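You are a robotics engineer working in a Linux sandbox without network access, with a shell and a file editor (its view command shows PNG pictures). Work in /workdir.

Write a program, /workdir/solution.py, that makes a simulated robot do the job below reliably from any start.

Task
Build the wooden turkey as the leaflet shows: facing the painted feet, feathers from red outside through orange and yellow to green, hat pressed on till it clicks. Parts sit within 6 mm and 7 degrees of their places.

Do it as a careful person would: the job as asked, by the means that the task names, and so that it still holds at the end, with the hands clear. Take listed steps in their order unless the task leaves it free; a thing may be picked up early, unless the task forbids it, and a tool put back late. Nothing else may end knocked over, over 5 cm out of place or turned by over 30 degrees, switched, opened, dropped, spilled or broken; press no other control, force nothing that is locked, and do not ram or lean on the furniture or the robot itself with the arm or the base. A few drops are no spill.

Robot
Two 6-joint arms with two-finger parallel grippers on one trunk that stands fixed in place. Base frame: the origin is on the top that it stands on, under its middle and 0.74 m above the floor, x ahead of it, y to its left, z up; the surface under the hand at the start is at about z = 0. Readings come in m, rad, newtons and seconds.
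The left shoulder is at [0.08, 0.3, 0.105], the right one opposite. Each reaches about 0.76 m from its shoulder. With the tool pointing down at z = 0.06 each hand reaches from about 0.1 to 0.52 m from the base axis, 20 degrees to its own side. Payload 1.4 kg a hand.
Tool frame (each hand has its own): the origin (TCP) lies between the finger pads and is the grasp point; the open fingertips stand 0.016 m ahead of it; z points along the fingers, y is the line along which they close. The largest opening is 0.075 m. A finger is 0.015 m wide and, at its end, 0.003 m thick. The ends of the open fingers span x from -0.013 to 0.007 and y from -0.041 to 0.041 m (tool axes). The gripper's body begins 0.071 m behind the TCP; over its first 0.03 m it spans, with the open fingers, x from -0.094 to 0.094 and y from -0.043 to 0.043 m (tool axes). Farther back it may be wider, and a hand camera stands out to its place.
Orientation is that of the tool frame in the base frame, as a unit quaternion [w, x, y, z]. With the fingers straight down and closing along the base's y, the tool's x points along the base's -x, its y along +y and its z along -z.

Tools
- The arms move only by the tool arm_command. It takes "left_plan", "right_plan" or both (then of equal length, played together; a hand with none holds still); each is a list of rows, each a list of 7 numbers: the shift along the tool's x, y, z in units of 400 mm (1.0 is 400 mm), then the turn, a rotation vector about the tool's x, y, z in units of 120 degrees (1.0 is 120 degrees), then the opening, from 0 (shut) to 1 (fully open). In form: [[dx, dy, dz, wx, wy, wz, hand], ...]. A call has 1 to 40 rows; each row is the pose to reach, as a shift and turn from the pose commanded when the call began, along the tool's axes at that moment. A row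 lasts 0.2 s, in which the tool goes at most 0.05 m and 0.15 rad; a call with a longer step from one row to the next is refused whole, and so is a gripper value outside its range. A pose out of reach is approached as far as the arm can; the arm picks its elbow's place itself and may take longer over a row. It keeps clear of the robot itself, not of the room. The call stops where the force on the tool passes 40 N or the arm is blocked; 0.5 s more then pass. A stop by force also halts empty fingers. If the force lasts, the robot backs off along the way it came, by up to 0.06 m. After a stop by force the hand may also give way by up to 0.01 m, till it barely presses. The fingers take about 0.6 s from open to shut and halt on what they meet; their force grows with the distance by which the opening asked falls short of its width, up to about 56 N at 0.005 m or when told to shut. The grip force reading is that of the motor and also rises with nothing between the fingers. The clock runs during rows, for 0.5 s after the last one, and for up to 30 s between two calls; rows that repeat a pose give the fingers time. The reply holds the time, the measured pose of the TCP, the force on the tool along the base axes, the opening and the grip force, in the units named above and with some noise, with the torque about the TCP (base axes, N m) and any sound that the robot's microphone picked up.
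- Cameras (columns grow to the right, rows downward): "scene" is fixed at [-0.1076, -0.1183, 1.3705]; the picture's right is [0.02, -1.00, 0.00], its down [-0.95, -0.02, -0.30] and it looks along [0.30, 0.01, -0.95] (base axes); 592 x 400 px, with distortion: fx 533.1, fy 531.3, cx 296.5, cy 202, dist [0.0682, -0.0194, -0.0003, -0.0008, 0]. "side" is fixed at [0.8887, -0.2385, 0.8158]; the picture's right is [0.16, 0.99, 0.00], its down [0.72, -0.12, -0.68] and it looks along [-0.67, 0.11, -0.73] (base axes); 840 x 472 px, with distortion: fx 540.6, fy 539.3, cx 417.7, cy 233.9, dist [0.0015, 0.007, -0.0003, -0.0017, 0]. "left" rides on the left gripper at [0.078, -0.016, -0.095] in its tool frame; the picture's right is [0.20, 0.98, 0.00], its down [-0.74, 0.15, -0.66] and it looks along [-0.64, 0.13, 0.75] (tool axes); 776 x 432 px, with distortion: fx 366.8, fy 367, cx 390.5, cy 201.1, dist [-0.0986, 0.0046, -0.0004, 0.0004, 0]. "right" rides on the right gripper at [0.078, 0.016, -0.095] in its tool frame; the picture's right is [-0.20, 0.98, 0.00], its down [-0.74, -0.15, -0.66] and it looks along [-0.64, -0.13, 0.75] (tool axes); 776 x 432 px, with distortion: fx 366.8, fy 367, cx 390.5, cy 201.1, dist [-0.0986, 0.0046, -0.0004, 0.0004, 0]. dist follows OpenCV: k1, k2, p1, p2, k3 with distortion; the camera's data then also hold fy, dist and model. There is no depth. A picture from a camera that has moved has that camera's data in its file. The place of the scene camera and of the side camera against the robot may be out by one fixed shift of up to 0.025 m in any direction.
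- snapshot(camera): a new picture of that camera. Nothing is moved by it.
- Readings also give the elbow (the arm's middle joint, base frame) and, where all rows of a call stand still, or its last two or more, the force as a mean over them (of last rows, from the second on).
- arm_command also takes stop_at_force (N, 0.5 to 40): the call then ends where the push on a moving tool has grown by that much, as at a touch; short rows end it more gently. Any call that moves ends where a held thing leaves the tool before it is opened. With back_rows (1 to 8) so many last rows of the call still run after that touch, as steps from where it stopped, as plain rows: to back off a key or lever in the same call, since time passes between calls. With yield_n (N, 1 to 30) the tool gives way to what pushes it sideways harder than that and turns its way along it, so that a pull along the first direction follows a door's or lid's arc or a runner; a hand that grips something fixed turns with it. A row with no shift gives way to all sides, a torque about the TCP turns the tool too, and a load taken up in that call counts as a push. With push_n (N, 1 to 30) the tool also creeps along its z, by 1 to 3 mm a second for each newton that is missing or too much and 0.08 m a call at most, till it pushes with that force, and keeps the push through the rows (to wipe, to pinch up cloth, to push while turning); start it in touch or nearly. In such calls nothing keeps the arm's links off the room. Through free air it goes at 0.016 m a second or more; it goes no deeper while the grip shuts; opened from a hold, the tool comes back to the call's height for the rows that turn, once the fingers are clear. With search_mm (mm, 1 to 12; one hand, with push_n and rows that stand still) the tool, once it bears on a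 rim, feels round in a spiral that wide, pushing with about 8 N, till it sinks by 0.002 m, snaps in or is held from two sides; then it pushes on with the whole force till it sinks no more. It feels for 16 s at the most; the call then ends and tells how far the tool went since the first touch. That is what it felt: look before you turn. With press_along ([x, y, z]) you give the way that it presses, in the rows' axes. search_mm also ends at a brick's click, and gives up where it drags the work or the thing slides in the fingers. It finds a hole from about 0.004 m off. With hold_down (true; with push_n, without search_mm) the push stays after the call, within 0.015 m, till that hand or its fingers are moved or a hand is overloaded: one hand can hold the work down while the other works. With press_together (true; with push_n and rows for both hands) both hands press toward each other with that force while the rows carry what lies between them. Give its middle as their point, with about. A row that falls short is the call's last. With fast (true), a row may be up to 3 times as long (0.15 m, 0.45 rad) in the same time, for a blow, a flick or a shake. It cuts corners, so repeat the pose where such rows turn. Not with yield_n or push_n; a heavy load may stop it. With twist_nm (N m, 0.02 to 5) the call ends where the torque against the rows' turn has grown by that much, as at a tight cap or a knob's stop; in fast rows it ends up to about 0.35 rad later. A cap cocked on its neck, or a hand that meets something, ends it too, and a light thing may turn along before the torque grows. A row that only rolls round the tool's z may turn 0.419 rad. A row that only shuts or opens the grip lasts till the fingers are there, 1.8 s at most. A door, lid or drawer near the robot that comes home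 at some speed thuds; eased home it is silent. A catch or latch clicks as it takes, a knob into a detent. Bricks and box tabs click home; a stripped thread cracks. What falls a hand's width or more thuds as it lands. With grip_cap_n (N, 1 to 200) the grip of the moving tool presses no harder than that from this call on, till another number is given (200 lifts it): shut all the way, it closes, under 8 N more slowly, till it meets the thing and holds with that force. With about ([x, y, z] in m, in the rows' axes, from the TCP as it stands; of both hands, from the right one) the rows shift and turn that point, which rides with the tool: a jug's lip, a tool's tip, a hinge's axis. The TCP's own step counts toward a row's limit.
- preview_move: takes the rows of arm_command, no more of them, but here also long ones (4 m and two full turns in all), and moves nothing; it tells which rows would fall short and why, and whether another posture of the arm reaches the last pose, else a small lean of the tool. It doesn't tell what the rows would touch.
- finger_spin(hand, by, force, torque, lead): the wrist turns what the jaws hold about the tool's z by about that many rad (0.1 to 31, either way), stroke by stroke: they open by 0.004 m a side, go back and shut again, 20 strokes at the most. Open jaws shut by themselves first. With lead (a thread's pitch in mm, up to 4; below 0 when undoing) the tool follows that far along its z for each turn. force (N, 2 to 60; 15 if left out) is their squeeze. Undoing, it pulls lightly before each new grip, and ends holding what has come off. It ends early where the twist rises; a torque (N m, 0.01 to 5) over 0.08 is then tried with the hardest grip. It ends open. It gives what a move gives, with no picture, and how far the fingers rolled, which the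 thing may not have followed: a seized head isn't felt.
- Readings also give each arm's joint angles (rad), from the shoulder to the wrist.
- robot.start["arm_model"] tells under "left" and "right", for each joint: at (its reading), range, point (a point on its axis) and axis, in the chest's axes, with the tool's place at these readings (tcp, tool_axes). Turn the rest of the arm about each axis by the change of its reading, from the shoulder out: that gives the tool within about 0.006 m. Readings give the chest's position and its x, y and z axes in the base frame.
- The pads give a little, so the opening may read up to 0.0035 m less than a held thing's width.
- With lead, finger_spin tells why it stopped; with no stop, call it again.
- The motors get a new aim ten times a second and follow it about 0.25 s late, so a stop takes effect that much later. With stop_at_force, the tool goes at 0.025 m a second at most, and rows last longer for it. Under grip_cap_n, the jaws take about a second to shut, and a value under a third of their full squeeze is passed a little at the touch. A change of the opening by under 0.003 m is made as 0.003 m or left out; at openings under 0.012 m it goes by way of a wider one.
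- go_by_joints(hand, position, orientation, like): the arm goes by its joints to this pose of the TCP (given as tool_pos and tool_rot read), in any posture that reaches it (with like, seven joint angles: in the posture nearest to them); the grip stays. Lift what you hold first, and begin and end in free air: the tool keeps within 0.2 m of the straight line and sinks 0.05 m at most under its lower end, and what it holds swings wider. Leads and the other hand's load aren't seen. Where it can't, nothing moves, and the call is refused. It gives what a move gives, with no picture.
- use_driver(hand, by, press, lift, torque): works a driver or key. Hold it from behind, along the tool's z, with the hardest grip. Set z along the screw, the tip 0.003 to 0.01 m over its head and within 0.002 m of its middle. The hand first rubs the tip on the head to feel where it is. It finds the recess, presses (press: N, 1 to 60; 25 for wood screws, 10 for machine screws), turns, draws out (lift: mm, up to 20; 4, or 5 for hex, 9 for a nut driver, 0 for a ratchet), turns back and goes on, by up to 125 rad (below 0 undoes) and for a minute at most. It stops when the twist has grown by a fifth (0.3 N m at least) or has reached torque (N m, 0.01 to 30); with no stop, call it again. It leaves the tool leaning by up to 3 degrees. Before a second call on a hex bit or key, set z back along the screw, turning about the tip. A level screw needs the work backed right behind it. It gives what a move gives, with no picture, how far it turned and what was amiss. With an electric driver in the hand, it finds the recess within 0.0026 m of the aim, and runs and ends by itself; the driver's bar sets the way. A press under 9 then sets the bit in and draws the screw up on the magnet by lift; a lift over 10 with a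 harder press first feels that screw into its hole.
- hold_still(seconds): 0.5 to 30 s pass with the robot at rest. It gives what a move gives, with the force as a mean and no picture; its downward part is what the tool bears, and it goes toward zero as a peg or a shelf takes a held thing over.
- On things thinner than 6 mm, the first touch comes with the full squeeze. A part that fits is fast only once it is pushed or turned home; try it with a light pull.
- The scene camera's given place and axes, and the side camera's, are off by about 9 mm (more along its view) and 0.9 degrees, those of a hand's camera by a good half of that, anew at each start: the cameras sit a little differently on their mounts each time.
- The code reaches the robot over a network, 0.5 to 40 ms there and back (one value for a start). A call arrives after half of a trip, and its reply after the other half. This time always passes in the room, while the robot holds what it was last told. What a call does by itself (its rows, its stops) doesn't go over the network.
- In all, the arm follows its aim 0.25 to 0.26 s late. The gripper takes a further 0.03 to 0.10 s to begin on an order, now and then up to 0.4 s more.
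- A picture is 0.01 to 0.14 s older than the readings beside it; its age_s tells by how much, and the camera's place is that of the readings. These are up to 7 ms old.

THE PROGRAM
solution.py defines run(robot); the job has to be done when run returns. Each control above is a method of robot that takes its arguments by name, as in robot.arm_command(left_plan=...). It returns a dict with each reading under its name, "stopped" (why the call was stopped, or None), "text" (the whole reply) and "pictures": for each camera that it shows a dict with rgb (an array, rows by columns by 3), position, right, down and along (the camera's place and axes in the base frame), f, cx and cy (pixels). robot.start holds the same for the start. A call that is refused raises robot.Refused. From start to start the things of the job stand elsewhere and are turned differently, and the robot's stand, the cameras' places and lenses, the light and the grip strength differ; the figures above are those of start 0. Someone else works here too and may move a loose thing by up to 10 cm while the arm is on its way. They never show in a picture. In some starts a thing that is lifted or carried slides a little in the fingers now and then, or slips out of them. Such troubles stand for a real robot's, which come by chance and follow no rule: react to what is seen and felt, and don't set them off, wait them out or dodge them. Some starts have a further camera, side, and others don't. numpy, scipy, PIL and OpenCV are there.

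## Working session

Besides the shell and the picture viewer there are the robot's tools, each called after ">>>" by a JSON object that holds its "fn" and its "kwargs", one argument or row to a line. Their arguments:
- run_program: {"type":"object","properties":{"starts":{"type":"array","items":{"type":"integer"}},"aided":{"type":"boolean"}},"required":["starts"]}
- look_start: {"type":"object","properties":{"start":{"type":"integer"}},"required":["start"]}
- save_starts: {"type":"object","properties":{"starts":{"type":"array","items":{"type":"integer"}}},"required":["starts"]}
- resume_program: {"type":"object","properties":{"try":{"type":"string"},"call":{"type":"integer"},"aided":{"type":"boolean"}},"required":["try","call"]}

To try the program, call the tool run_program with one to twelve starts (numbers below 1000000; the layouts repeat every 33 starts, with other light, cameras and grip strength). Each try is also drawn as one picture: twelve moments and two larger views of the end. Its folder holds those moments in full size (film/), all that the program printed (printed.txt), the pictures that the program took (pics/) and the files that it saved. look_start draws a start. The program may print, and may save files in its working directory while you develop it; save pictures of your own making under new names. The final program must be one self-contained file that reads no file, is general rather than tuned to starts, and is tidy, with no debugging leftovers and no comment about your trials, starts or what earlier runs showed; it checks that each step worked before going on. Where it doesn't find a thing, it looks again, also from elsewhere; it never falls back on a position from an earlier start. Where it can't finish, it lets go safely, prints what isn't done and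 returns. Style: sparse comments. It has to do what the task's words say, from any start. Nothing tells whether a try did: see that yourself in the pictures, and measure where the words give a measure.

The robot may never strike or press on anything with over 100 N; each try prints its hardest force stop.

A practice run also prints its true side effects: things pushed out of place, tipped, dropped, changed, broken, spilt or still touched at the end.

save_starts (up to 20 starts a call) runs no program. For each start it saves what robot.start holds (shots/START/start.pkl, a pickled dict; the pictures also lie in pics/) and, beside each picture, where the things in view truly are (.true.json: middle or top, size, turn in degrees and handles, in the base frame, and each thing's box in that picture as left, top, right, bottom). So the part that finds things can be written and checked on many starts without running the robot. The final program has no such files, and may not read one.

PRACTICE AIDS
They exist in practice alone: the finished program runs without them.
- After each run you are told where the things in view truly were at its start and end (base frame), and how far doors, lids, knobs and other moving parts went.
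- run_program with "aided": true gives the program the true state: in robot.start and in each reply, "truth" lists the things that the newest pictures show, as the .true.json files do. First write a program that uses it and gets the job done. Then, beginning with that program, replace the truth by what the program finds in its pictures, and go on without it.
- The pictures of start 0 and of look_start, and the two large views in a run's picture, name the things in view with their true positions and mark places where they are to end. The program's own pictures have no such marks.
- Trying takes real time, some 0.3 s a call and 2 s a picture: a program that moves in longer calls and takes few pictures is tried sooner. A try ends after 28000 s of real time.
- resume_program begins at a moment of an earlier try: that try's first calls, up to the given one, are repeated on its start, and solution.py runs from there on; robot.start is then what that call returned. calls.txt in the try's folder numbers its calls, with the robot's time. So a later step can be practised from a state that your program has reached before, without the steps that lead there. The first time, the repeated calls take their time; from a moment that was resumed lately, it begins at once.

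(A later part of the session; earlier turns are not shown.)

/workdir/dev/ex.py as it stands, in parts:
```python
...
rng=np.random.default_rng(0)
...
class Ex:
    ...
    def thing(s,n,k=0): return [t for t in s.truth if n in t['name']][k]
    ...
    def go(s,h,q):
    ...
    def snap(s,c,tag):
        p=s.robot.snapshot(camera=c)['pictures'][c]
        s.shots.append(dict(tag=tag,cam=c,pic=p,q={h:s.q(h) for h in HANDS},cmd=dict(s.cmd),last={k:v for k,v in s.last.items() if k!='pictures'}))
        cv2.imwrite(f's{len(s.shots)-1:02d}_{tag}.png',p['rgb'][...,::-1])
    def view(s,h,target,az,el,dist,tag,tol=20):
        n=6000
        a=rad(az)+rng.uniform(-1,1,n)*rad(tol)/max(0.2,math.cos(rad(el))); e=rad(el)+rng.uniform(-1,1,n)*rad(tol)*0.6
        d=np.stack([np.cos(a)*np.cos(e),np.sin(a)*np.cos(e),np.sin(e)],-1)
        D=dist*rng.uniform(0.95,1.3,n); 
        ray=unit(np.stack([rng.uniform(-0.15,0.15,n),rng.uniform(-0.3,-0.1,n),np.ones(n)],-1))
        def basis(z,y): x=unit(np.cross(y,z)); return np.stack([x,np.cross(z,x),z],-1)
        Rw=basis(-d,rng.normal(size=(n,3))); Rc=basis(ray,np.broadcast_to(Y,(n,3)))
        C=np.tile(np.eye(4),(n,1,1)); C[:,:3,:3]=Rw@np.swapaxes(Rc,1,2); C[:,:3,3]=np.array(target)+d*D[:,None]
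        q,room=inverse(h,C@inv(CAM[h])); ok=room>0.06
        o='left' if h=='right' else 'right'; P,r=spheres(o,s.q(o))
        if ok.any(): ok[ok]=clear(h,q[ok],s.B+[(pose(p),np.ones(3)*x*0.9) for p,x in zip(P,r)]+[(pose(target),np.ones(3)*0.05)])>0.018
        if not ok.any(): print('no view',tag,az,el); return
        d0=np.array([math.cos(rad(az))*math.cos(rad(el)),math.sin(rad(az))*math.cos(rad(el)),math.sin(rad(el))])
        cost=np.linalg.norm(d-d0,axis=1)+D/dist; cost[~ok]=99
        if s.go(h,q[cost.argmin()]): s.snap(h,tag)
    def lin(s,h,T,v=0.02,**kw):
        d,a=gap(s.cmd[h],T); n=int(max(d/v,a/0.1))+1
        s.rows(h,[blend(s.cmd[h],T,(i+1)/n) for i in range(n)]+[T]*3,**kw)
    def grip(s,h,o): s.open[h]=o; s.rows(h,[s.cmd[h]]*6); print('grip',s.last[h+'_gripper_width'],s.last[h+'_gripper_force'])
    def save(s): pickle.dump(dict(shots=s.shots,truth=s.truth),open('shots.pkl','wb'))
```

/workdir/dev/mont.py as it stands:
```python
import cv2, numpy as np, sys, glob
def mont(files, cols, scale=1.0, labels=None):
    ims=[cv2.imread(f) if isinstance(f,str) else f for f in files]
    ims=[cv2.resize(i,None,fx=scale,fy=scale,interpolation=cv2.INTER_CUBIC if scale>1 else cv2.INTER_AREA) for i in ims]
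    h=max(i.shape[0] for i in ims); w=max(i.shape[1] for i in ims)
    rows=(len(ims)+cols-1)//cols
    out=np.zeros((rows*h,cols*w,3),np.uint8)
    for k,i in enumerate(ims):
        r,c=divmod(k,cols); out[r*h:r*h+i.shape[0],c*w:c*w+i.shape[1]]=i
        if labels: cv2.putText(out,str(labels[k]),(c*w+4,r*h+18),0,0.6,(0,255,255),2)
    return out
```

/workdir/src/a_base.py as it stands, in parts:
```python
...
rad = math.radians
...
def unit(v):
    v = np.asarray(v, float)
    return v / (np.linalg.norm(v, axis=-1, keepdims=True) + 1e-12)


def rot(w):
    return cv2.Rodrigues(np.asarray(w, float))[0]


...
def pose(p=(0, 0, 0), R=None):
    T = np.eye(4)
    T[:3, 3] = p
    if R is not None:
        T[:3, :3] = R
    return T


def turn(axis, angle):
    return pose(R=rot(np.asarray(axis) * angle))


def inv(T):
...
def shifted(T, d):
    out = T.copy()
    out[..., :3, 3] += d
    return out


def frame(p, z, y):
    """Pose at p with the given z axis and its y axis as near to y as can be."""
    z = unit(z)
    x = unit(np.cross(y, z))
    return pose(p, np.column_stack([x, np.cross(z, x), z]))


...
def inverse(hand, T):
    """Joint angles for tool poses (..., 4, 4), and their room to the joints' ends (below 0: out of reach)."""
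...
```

```bash
cd /workdir; ls runs/006_start16/s*.png | xargs -n1 basename | tr '\n' ' '; python3 -c "
import sys,glob; sys.path.insert(0,'dev')
from mont import *
f=sorted(glob.glob('runs/006_start16/s[0-9]*.png'))
k=[3,7,8,10,12,14]
cv2.imwrite('dev/a.png',mont([f[i] for i in k],2,1.0,k))
k=list(range(16,len(f)))
cv2.imwrite('dev/b.png',mont([f[i] for i in k],3,0.8,k))
"
```

```text
s00_fingers.png s01_fingers.png s02_fingers.png s03_fingers.png s04_fingers.png s05_fingers.png s06_fingers.png s07_fingers.png s08_gripper.png s09_side.png s10_gripper.png s11_side.png s12_gripper.png s13_side.png s14_gripper.png s15_side.png s16_wingpre.png s17_winggrip.png s18_wingheld.png s19_wingheld.png s20_wing.png s21_orangepre.png s22_orangegrip.png s23_orangeheld.png s24_orangeheld.png s25_orange.png s26_orange.png s27_orange.png 
```

View /workdir/dev/a.png

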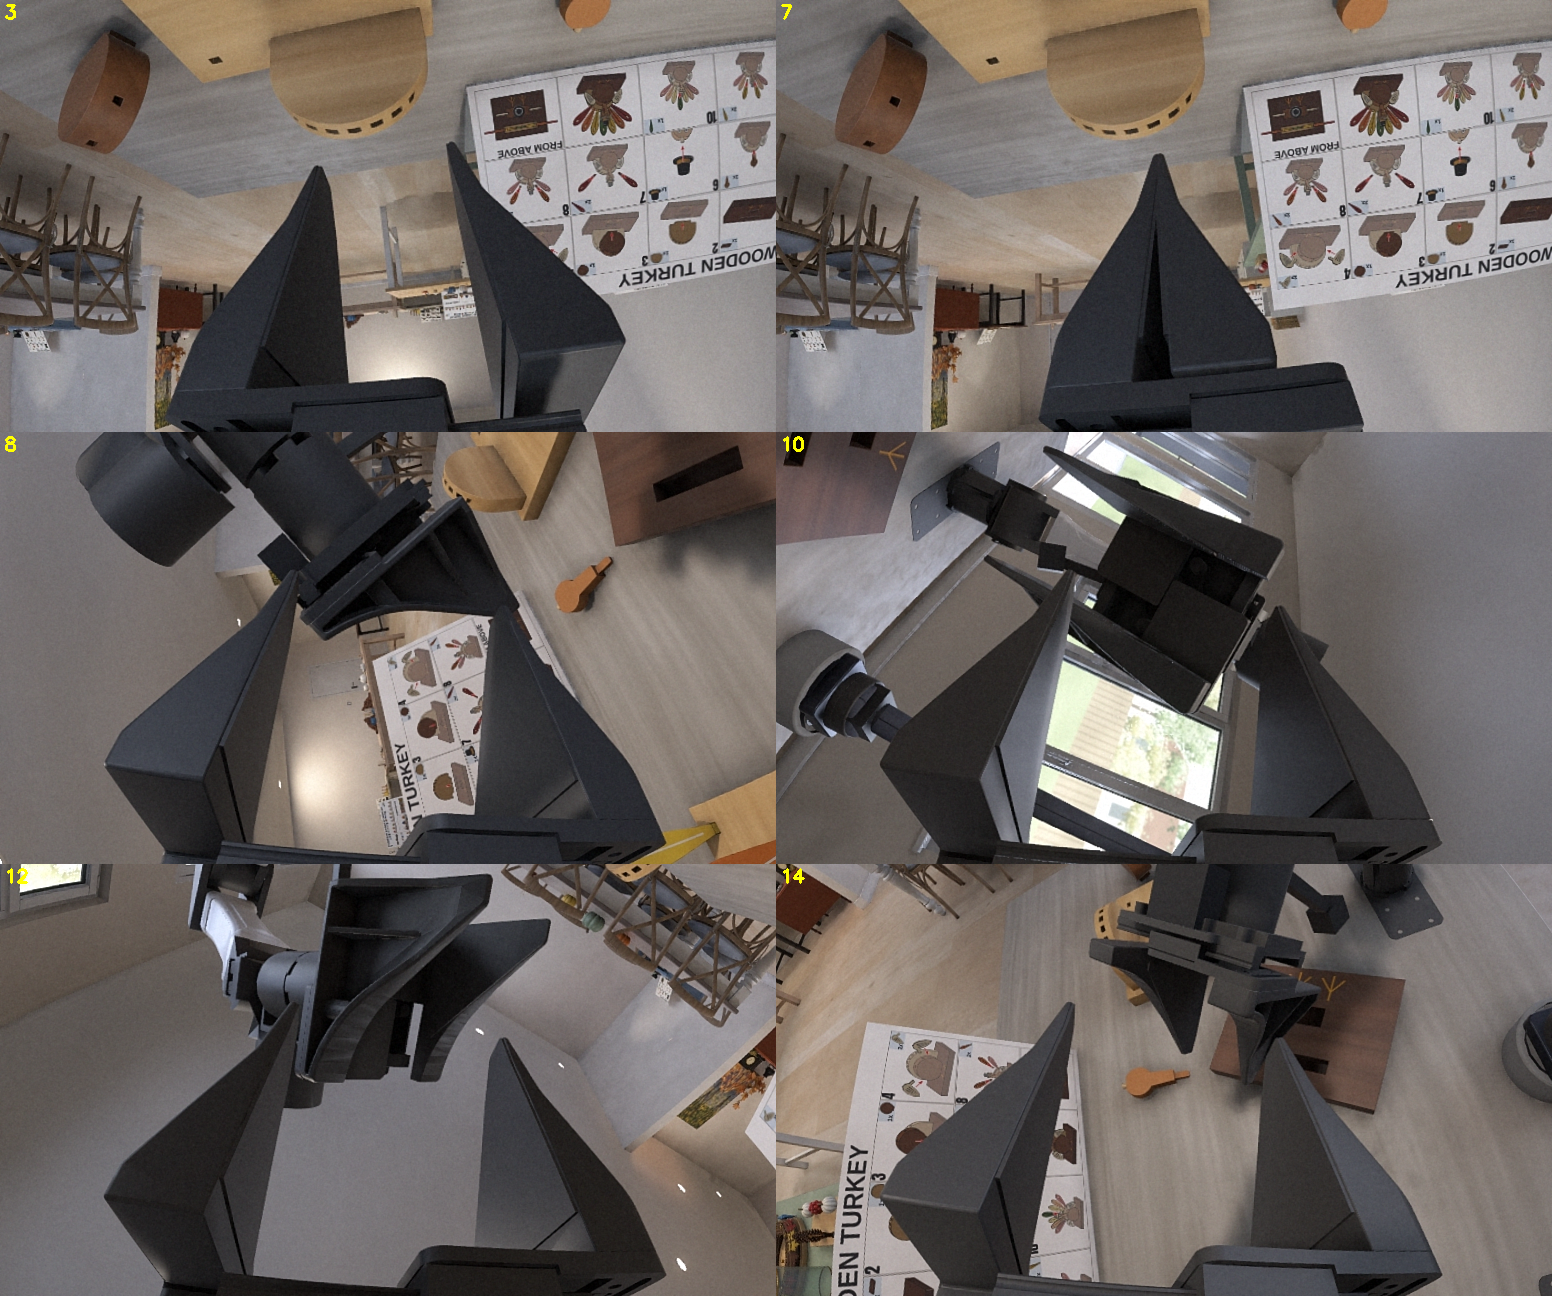

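View /workdir/dev/b.png

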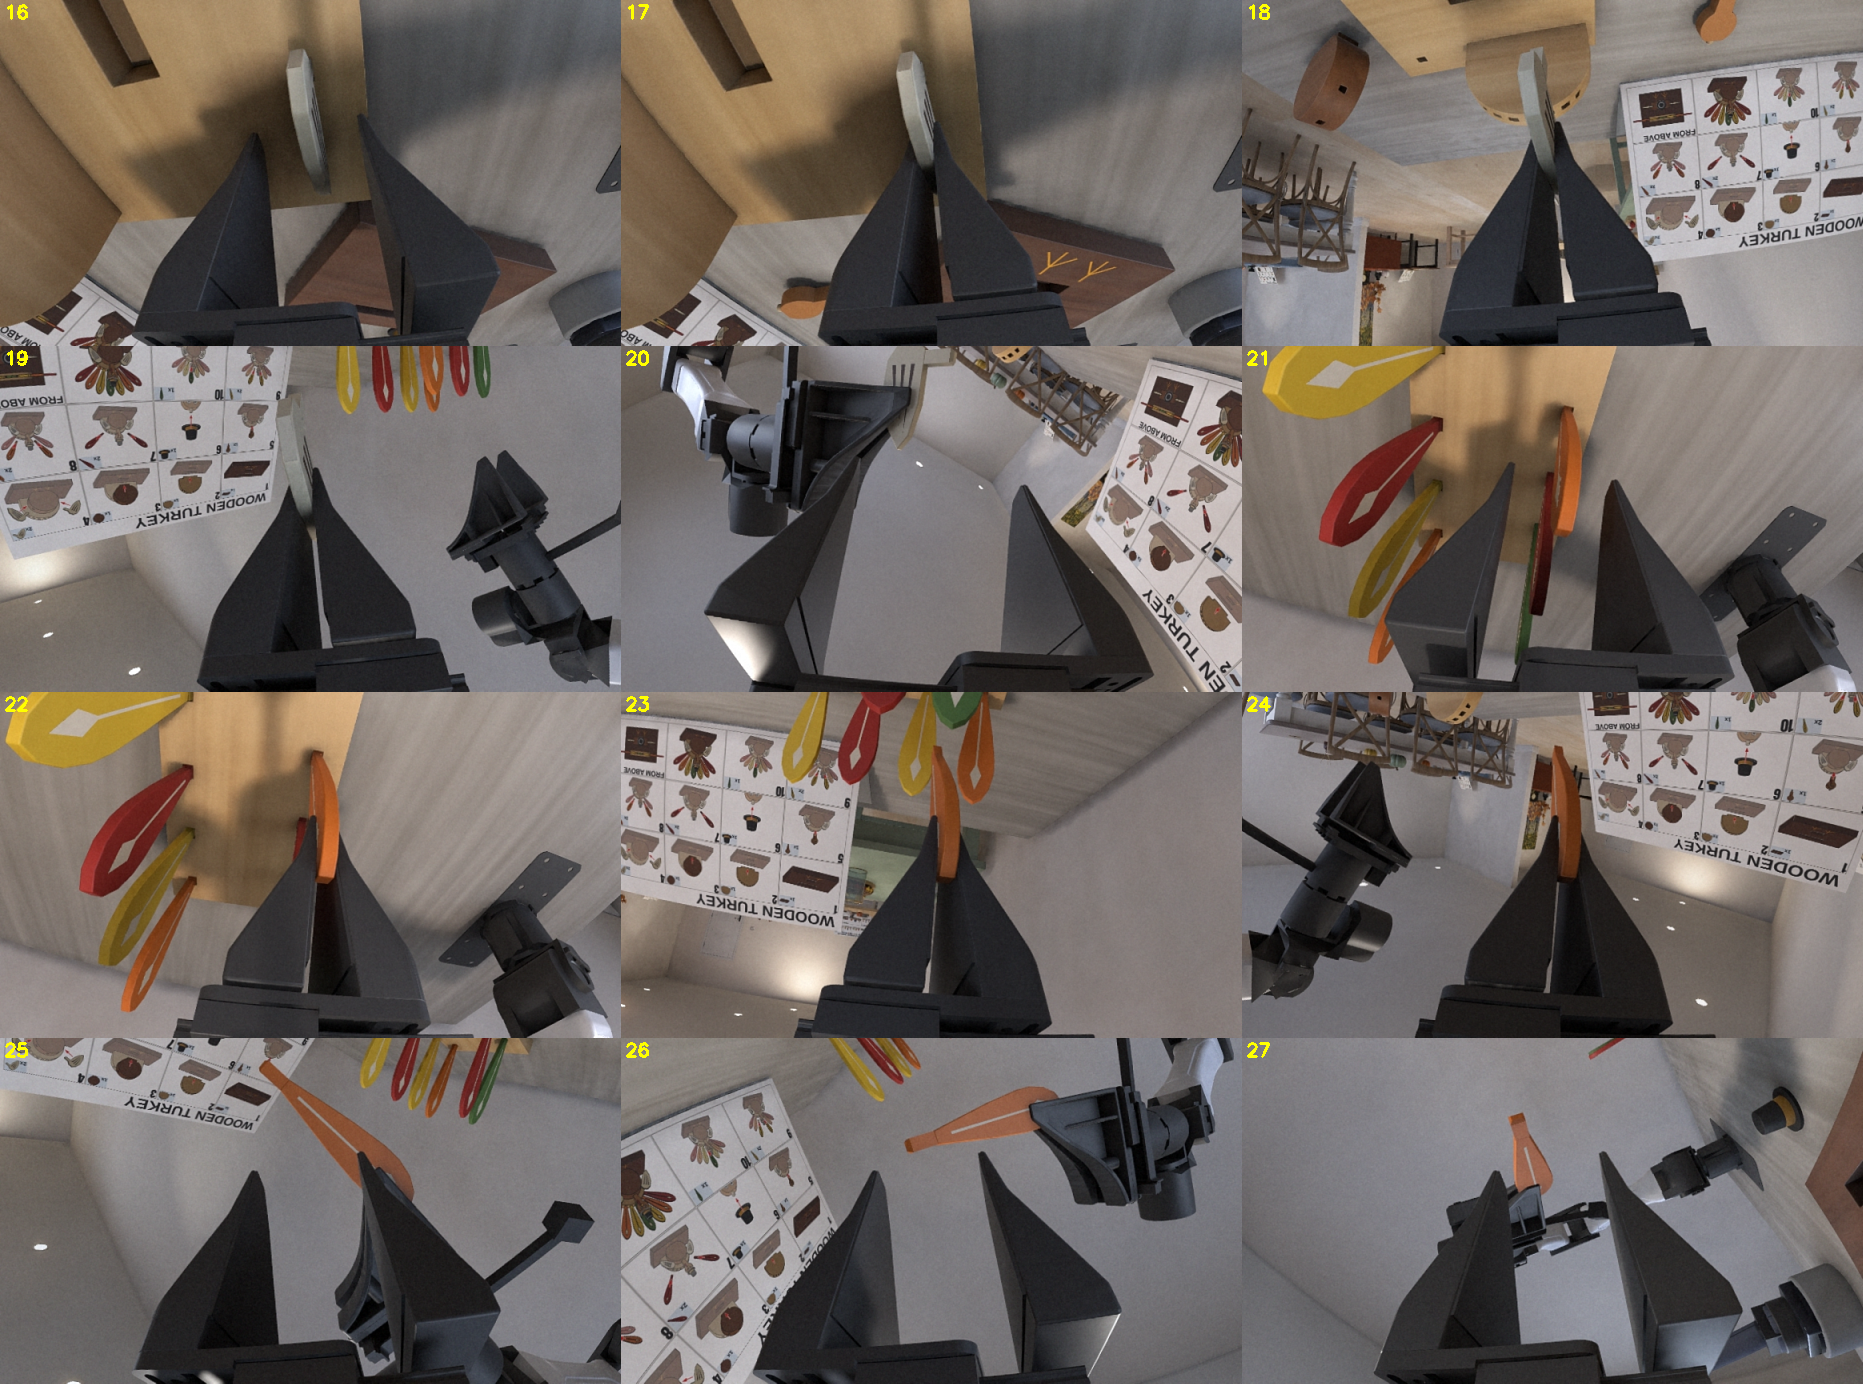

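```bash
cd /workdir; python3 - <<'E'
s=open('dev/ex.py').read()
s=s.replace("rng.uniform(-0.3,-0.1,n)","rng.uniform(-0.25,-0.15,n)").replace("rng.uniform(-0.15,0.15,n)","rng.uniform(0.1,0.3,n)*rng.choice([-1,1],n)")
s=s.replace("+[(pose(target),np.ones(3)*0.05)]","+[(pose(target),np.ones(3)*0.03)]")
open('dev/ex.py','w').write(s)
E
cat > solution.py <<'E'
import sys; sys.path.insert(0,'/workdir/dev')
from ex import *
def run(robot):
    e=Ex(robot)
    R,L='right','left'
    park=np.array([0,-0.3,1.7,1.2,0,0])
    e.go(L,park); e.go(R,park); e.grip(L,0); e.grip(R,0)
    B=e.B; e.B=[b for b in B if b[0][0,3]<0.6]
    for p in ([0.68,0.0,0.2],[0.68,-0.2,0.2],[0.6,-0.2,0.06]):
        e.view(R,p,180,45,0.19,'leaflet',tol=15)
    e.go(R,park); e.B=B
    show={R:frame([0.3,-0.05,0.24],[0.6,0.5,-0.5],[-1,1,0]), L:frame([0.3,0.05,0.24],[0.6,-0.5,-0.5],[1,1,0])}
    def pull(h,name,k,dz,dx=0,dist=0.17,lift=0.045):
        o=L if h==R else R
        t=e.thing(name,k); Tt=pose(t['centre'],rot(Z*rad(t['yaw'])))
        best=None
        for sg in (1,-1):
            for a in np.arange(-50,51,5):
                G=Tt@pose([dx,0,dz])@turn(Y,rad(a))@frame([0,0,0],-Z,sg*(X if name=='head' else Y))
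                room=min(inverse(h,G)[1],inverse(h,shifted(G,[0,0,lift]))[1])
                if room>0.02 and (best is None or abs(a)<best[0]): best=(abs(a),G)
        if best is None: return
        G=best[1]; print(name,best[0])
        e.grip(h,0.9 if name=='head' else 0.6)
        e.go(h,inverse(h,shifted(G,[0,0,lift]))[0]); e.lin(h,G); e.grip(h,0); e.snap(h,name+'grip'); e.lin(h,shifted(G,[0,0,lift]))
        q=inverse(h,show[h])[0]; e.go(h,q); e.snap(h,name+'held')
        P=show[h]@inv(G)@Tt; c=P[:3,3]
        n=show[h][:3,1]*np.sign(show[h][1,1])*(1 if h==R else -1); z=show[h][:3,2]; x=show[h][:3,0]
        for d in (n,n+z*0.7,n*0.5+z,z+n*0.4+x*0.7,z+n*0.4-x*0.7,z-0.3*n):
            d=unit(d); e.view(o,c,math.degrees(math.atan2(d[1],d[0])),math.degrees(math.asin(d[2])),dist,name)
        e.go(o,park)
        e.go(h,inverse(h,shifted(G,[0,0,lift]))[0]); e.lin(h,shifted(G,[0,0,0.02])); e.grip(h,0.9); e.go(h,park); e.grip(h,0)
    pull(R,'wing',0,0.02,dist=0.15)
    pull(R,'head',0,0.008,dist=0.16)
    pull(L,'hat',0,0.01,dist=0.14)
    pull(L,'orange',1,0.06,dist=0.2)
    pull(R,'tail',0,0.035,dist=0.22,lift=0.03)
    e.save()
E
```

```text
(no output)
```

>>> {"fn": "run_program", "kwargs": {
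  "starts": [16],
  "aided": true
}}

```text
start 16: the program ran to its end; ended at 241 s after 115 calls; force stops 0; side effects: none; picture: runs/007_start16/film.png
truly, at the start (base frame, m): turkey stand middle [0.236, -0.114, 0.013], turned -32.0 degrees; tail block middle [0.445, -0.331, 0.069], turned -90.0 degrees; turkey body middle [0.419, -0.551, 0.053], turned -67.0 degrees; turkey wing middle [0.295, -0.316, 0.032], turned 90.0 degrees; turkey wing middle [0.295, -0.425, 0.032], turned -90.0 degrees; turkey head middle [0.448, -0.113, 0.009], turned 88.0 degrees; red feather middle [0.34, 0.242, 0.076], turned -83.0 degrees; orange feather middle [0.42, 0.333, 0.076], turned -83.0 degrees; yellow feather middle [0.441, 0.17, 0.076], turned -83.0 degrees; green feather middle [0.334, 0.295, 0.076], turned -83.0 degrees; yellow feather middle [0.426, 0.279, 0.076], turned -83.0 degrees; orange feather middle [0.346, 0.188, 0.076], turned -83.0 degrees; red feather middle [0.432, 0.225, 0.076], turned -83.0 degrees; turkey hat middle [0.234, 0.062, 0.015], turned -68.0 degrees; feather holder middle [0.382, 0.247, 0.011], turned -83.0 degrees; parts holder middle [0.37, -0.37, 0.013], turned -90.0 degrees
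truly, at the end (base frame, m): turkey stand middle [0.236, -0.114, 0.013], turned -32.0 degrees; tail block middle [0.442, -0.337, 0.083], turned -88.0 degrees; turkey body middle [0.419, -0.551, 0.053], turned -67.0 degrees; turkey wing middle [0.291, -0.31, 0.038], turned 90.0 degrees; turkey wing middle [0.296, -0.424, 0.032], turned -90.0 degrees; turkey head middle [0.442, -0.127, 0.01], turned 101.0 degrees; red feather middle [0.341, 0.246, 0.076], turned -83.0 degrees; orange feather middle [0.421, 0.333, 0.076], turned -83.0 degrees; yellow feather middle [0.443, 0.171, 0.076], turned -83.0 degrees; green feather middle [0.335, 0.295, 0.076], turned -83.0 degrees; yellow feather middle [0.427, 0.279, 0.076], turned -83.0 degrees; orange feather middle [0.282, 0.235, 0.003], turned -160.0 degrees; red feather middle [0.434, 0.226, 0.076], turned -83.0 degrees; turkey hat middle [0.244, 0.066, 0.015], turned -67.0 degrees; parts holder middle [0.371, -0.37, 0.013], turned -90.0 degrees
grip 0.0 45.2
grip 0.0 42.9
wing 0
grip 0.045 0.1
grip 0.005 57.9
no view wing 78.58095754977703 -62.99718391404436
no view wing 20.38962613765079 -30.30332405505934
grip 0.0677 0.0
grip 0.0 32.5
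head 0
grip 0.068 0.0
grip 0.0392 58.4
no view head 78.58095754977703 -62.99718391404436
no view head 20.38962613765079 -30.30332405505934
grip 0.0673 0.2
grip 0.0 43.5
hat 0
grip 0.0445 0.0
grip 0.0247 57.2
no view hat -131.31937782696957 -2.3630259003509617
no view hat -100.39034101866113 -20.05779423940815
no view hat -70.87078414358744 -30.04512025644199
no view hat -78.58095754977703 -62.99718391404436
no view hat -59.549530689787794 1.4800369028956684
no view hat -20.38962613765079 -30.30332405505934
grip 0.0677 0.0
grip 0.0 42.3
orange 5
grip 0.0452 0.0
grip 0.005 58.0
no view orange -78.58095754977703 -62.99718391404436
no view orange -20.38962613765079 -30.30332405505934
grip 0.0671 0.0
grip 0.0 42.7
tail 0
grip 0.0443 0.0
grip 0.0236 58.2
no view tail 78.58095754977703 -62.99718391404436
no view tail 20.38962613765079 -30.30332405505934
grip 0.0671 0.0
grip 0.0 42.3
```

```bash
cd /workdir; ls runs/007_start16/s*.png | xargs -n1 basename | tr '\n' ' '; python3 -c "
import sys,glob; sys.path.insert(0,'dev')
from mont import *
f=sorted(glob.glob('runs/007_start16/s[0-9]*.png'))
cv2.imwrite('dev/a.png',mont([cv2.rotate(cv2.imread(f[i]),cv2.ROTATE_180) for i in (0,1,2)],1,1.6))
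k=[i for i in range(3,len(f)) if 'held' not in f[i]]
cv2.imwrite('dev/b.png',mont([cv2.imread(f[i])[:300,130:650] for i in k],4,0.9,k))
"
```

```text
s00_leaflet.png s01_leaflet.png s02_leaflet.png s03_winggrip.png s04_wingheld.png s05_wing.png s06_wing.png s07_wing.png s08_wing.png s09_headgrip.png s10_headheld.png s11_head.png s12_head.png s13_head.png s14_head.png s15_hatgrip.png s16_hatheld.png s17_orangegrip.png s18_orangeheld.png s19_orange.png s20_orange.png s21_orange.png s22_orange.png s23_tailgrip.png s24_tailheld.png s25_tail.png s26_tail.png s27_tail.png s28_tail.png 
```

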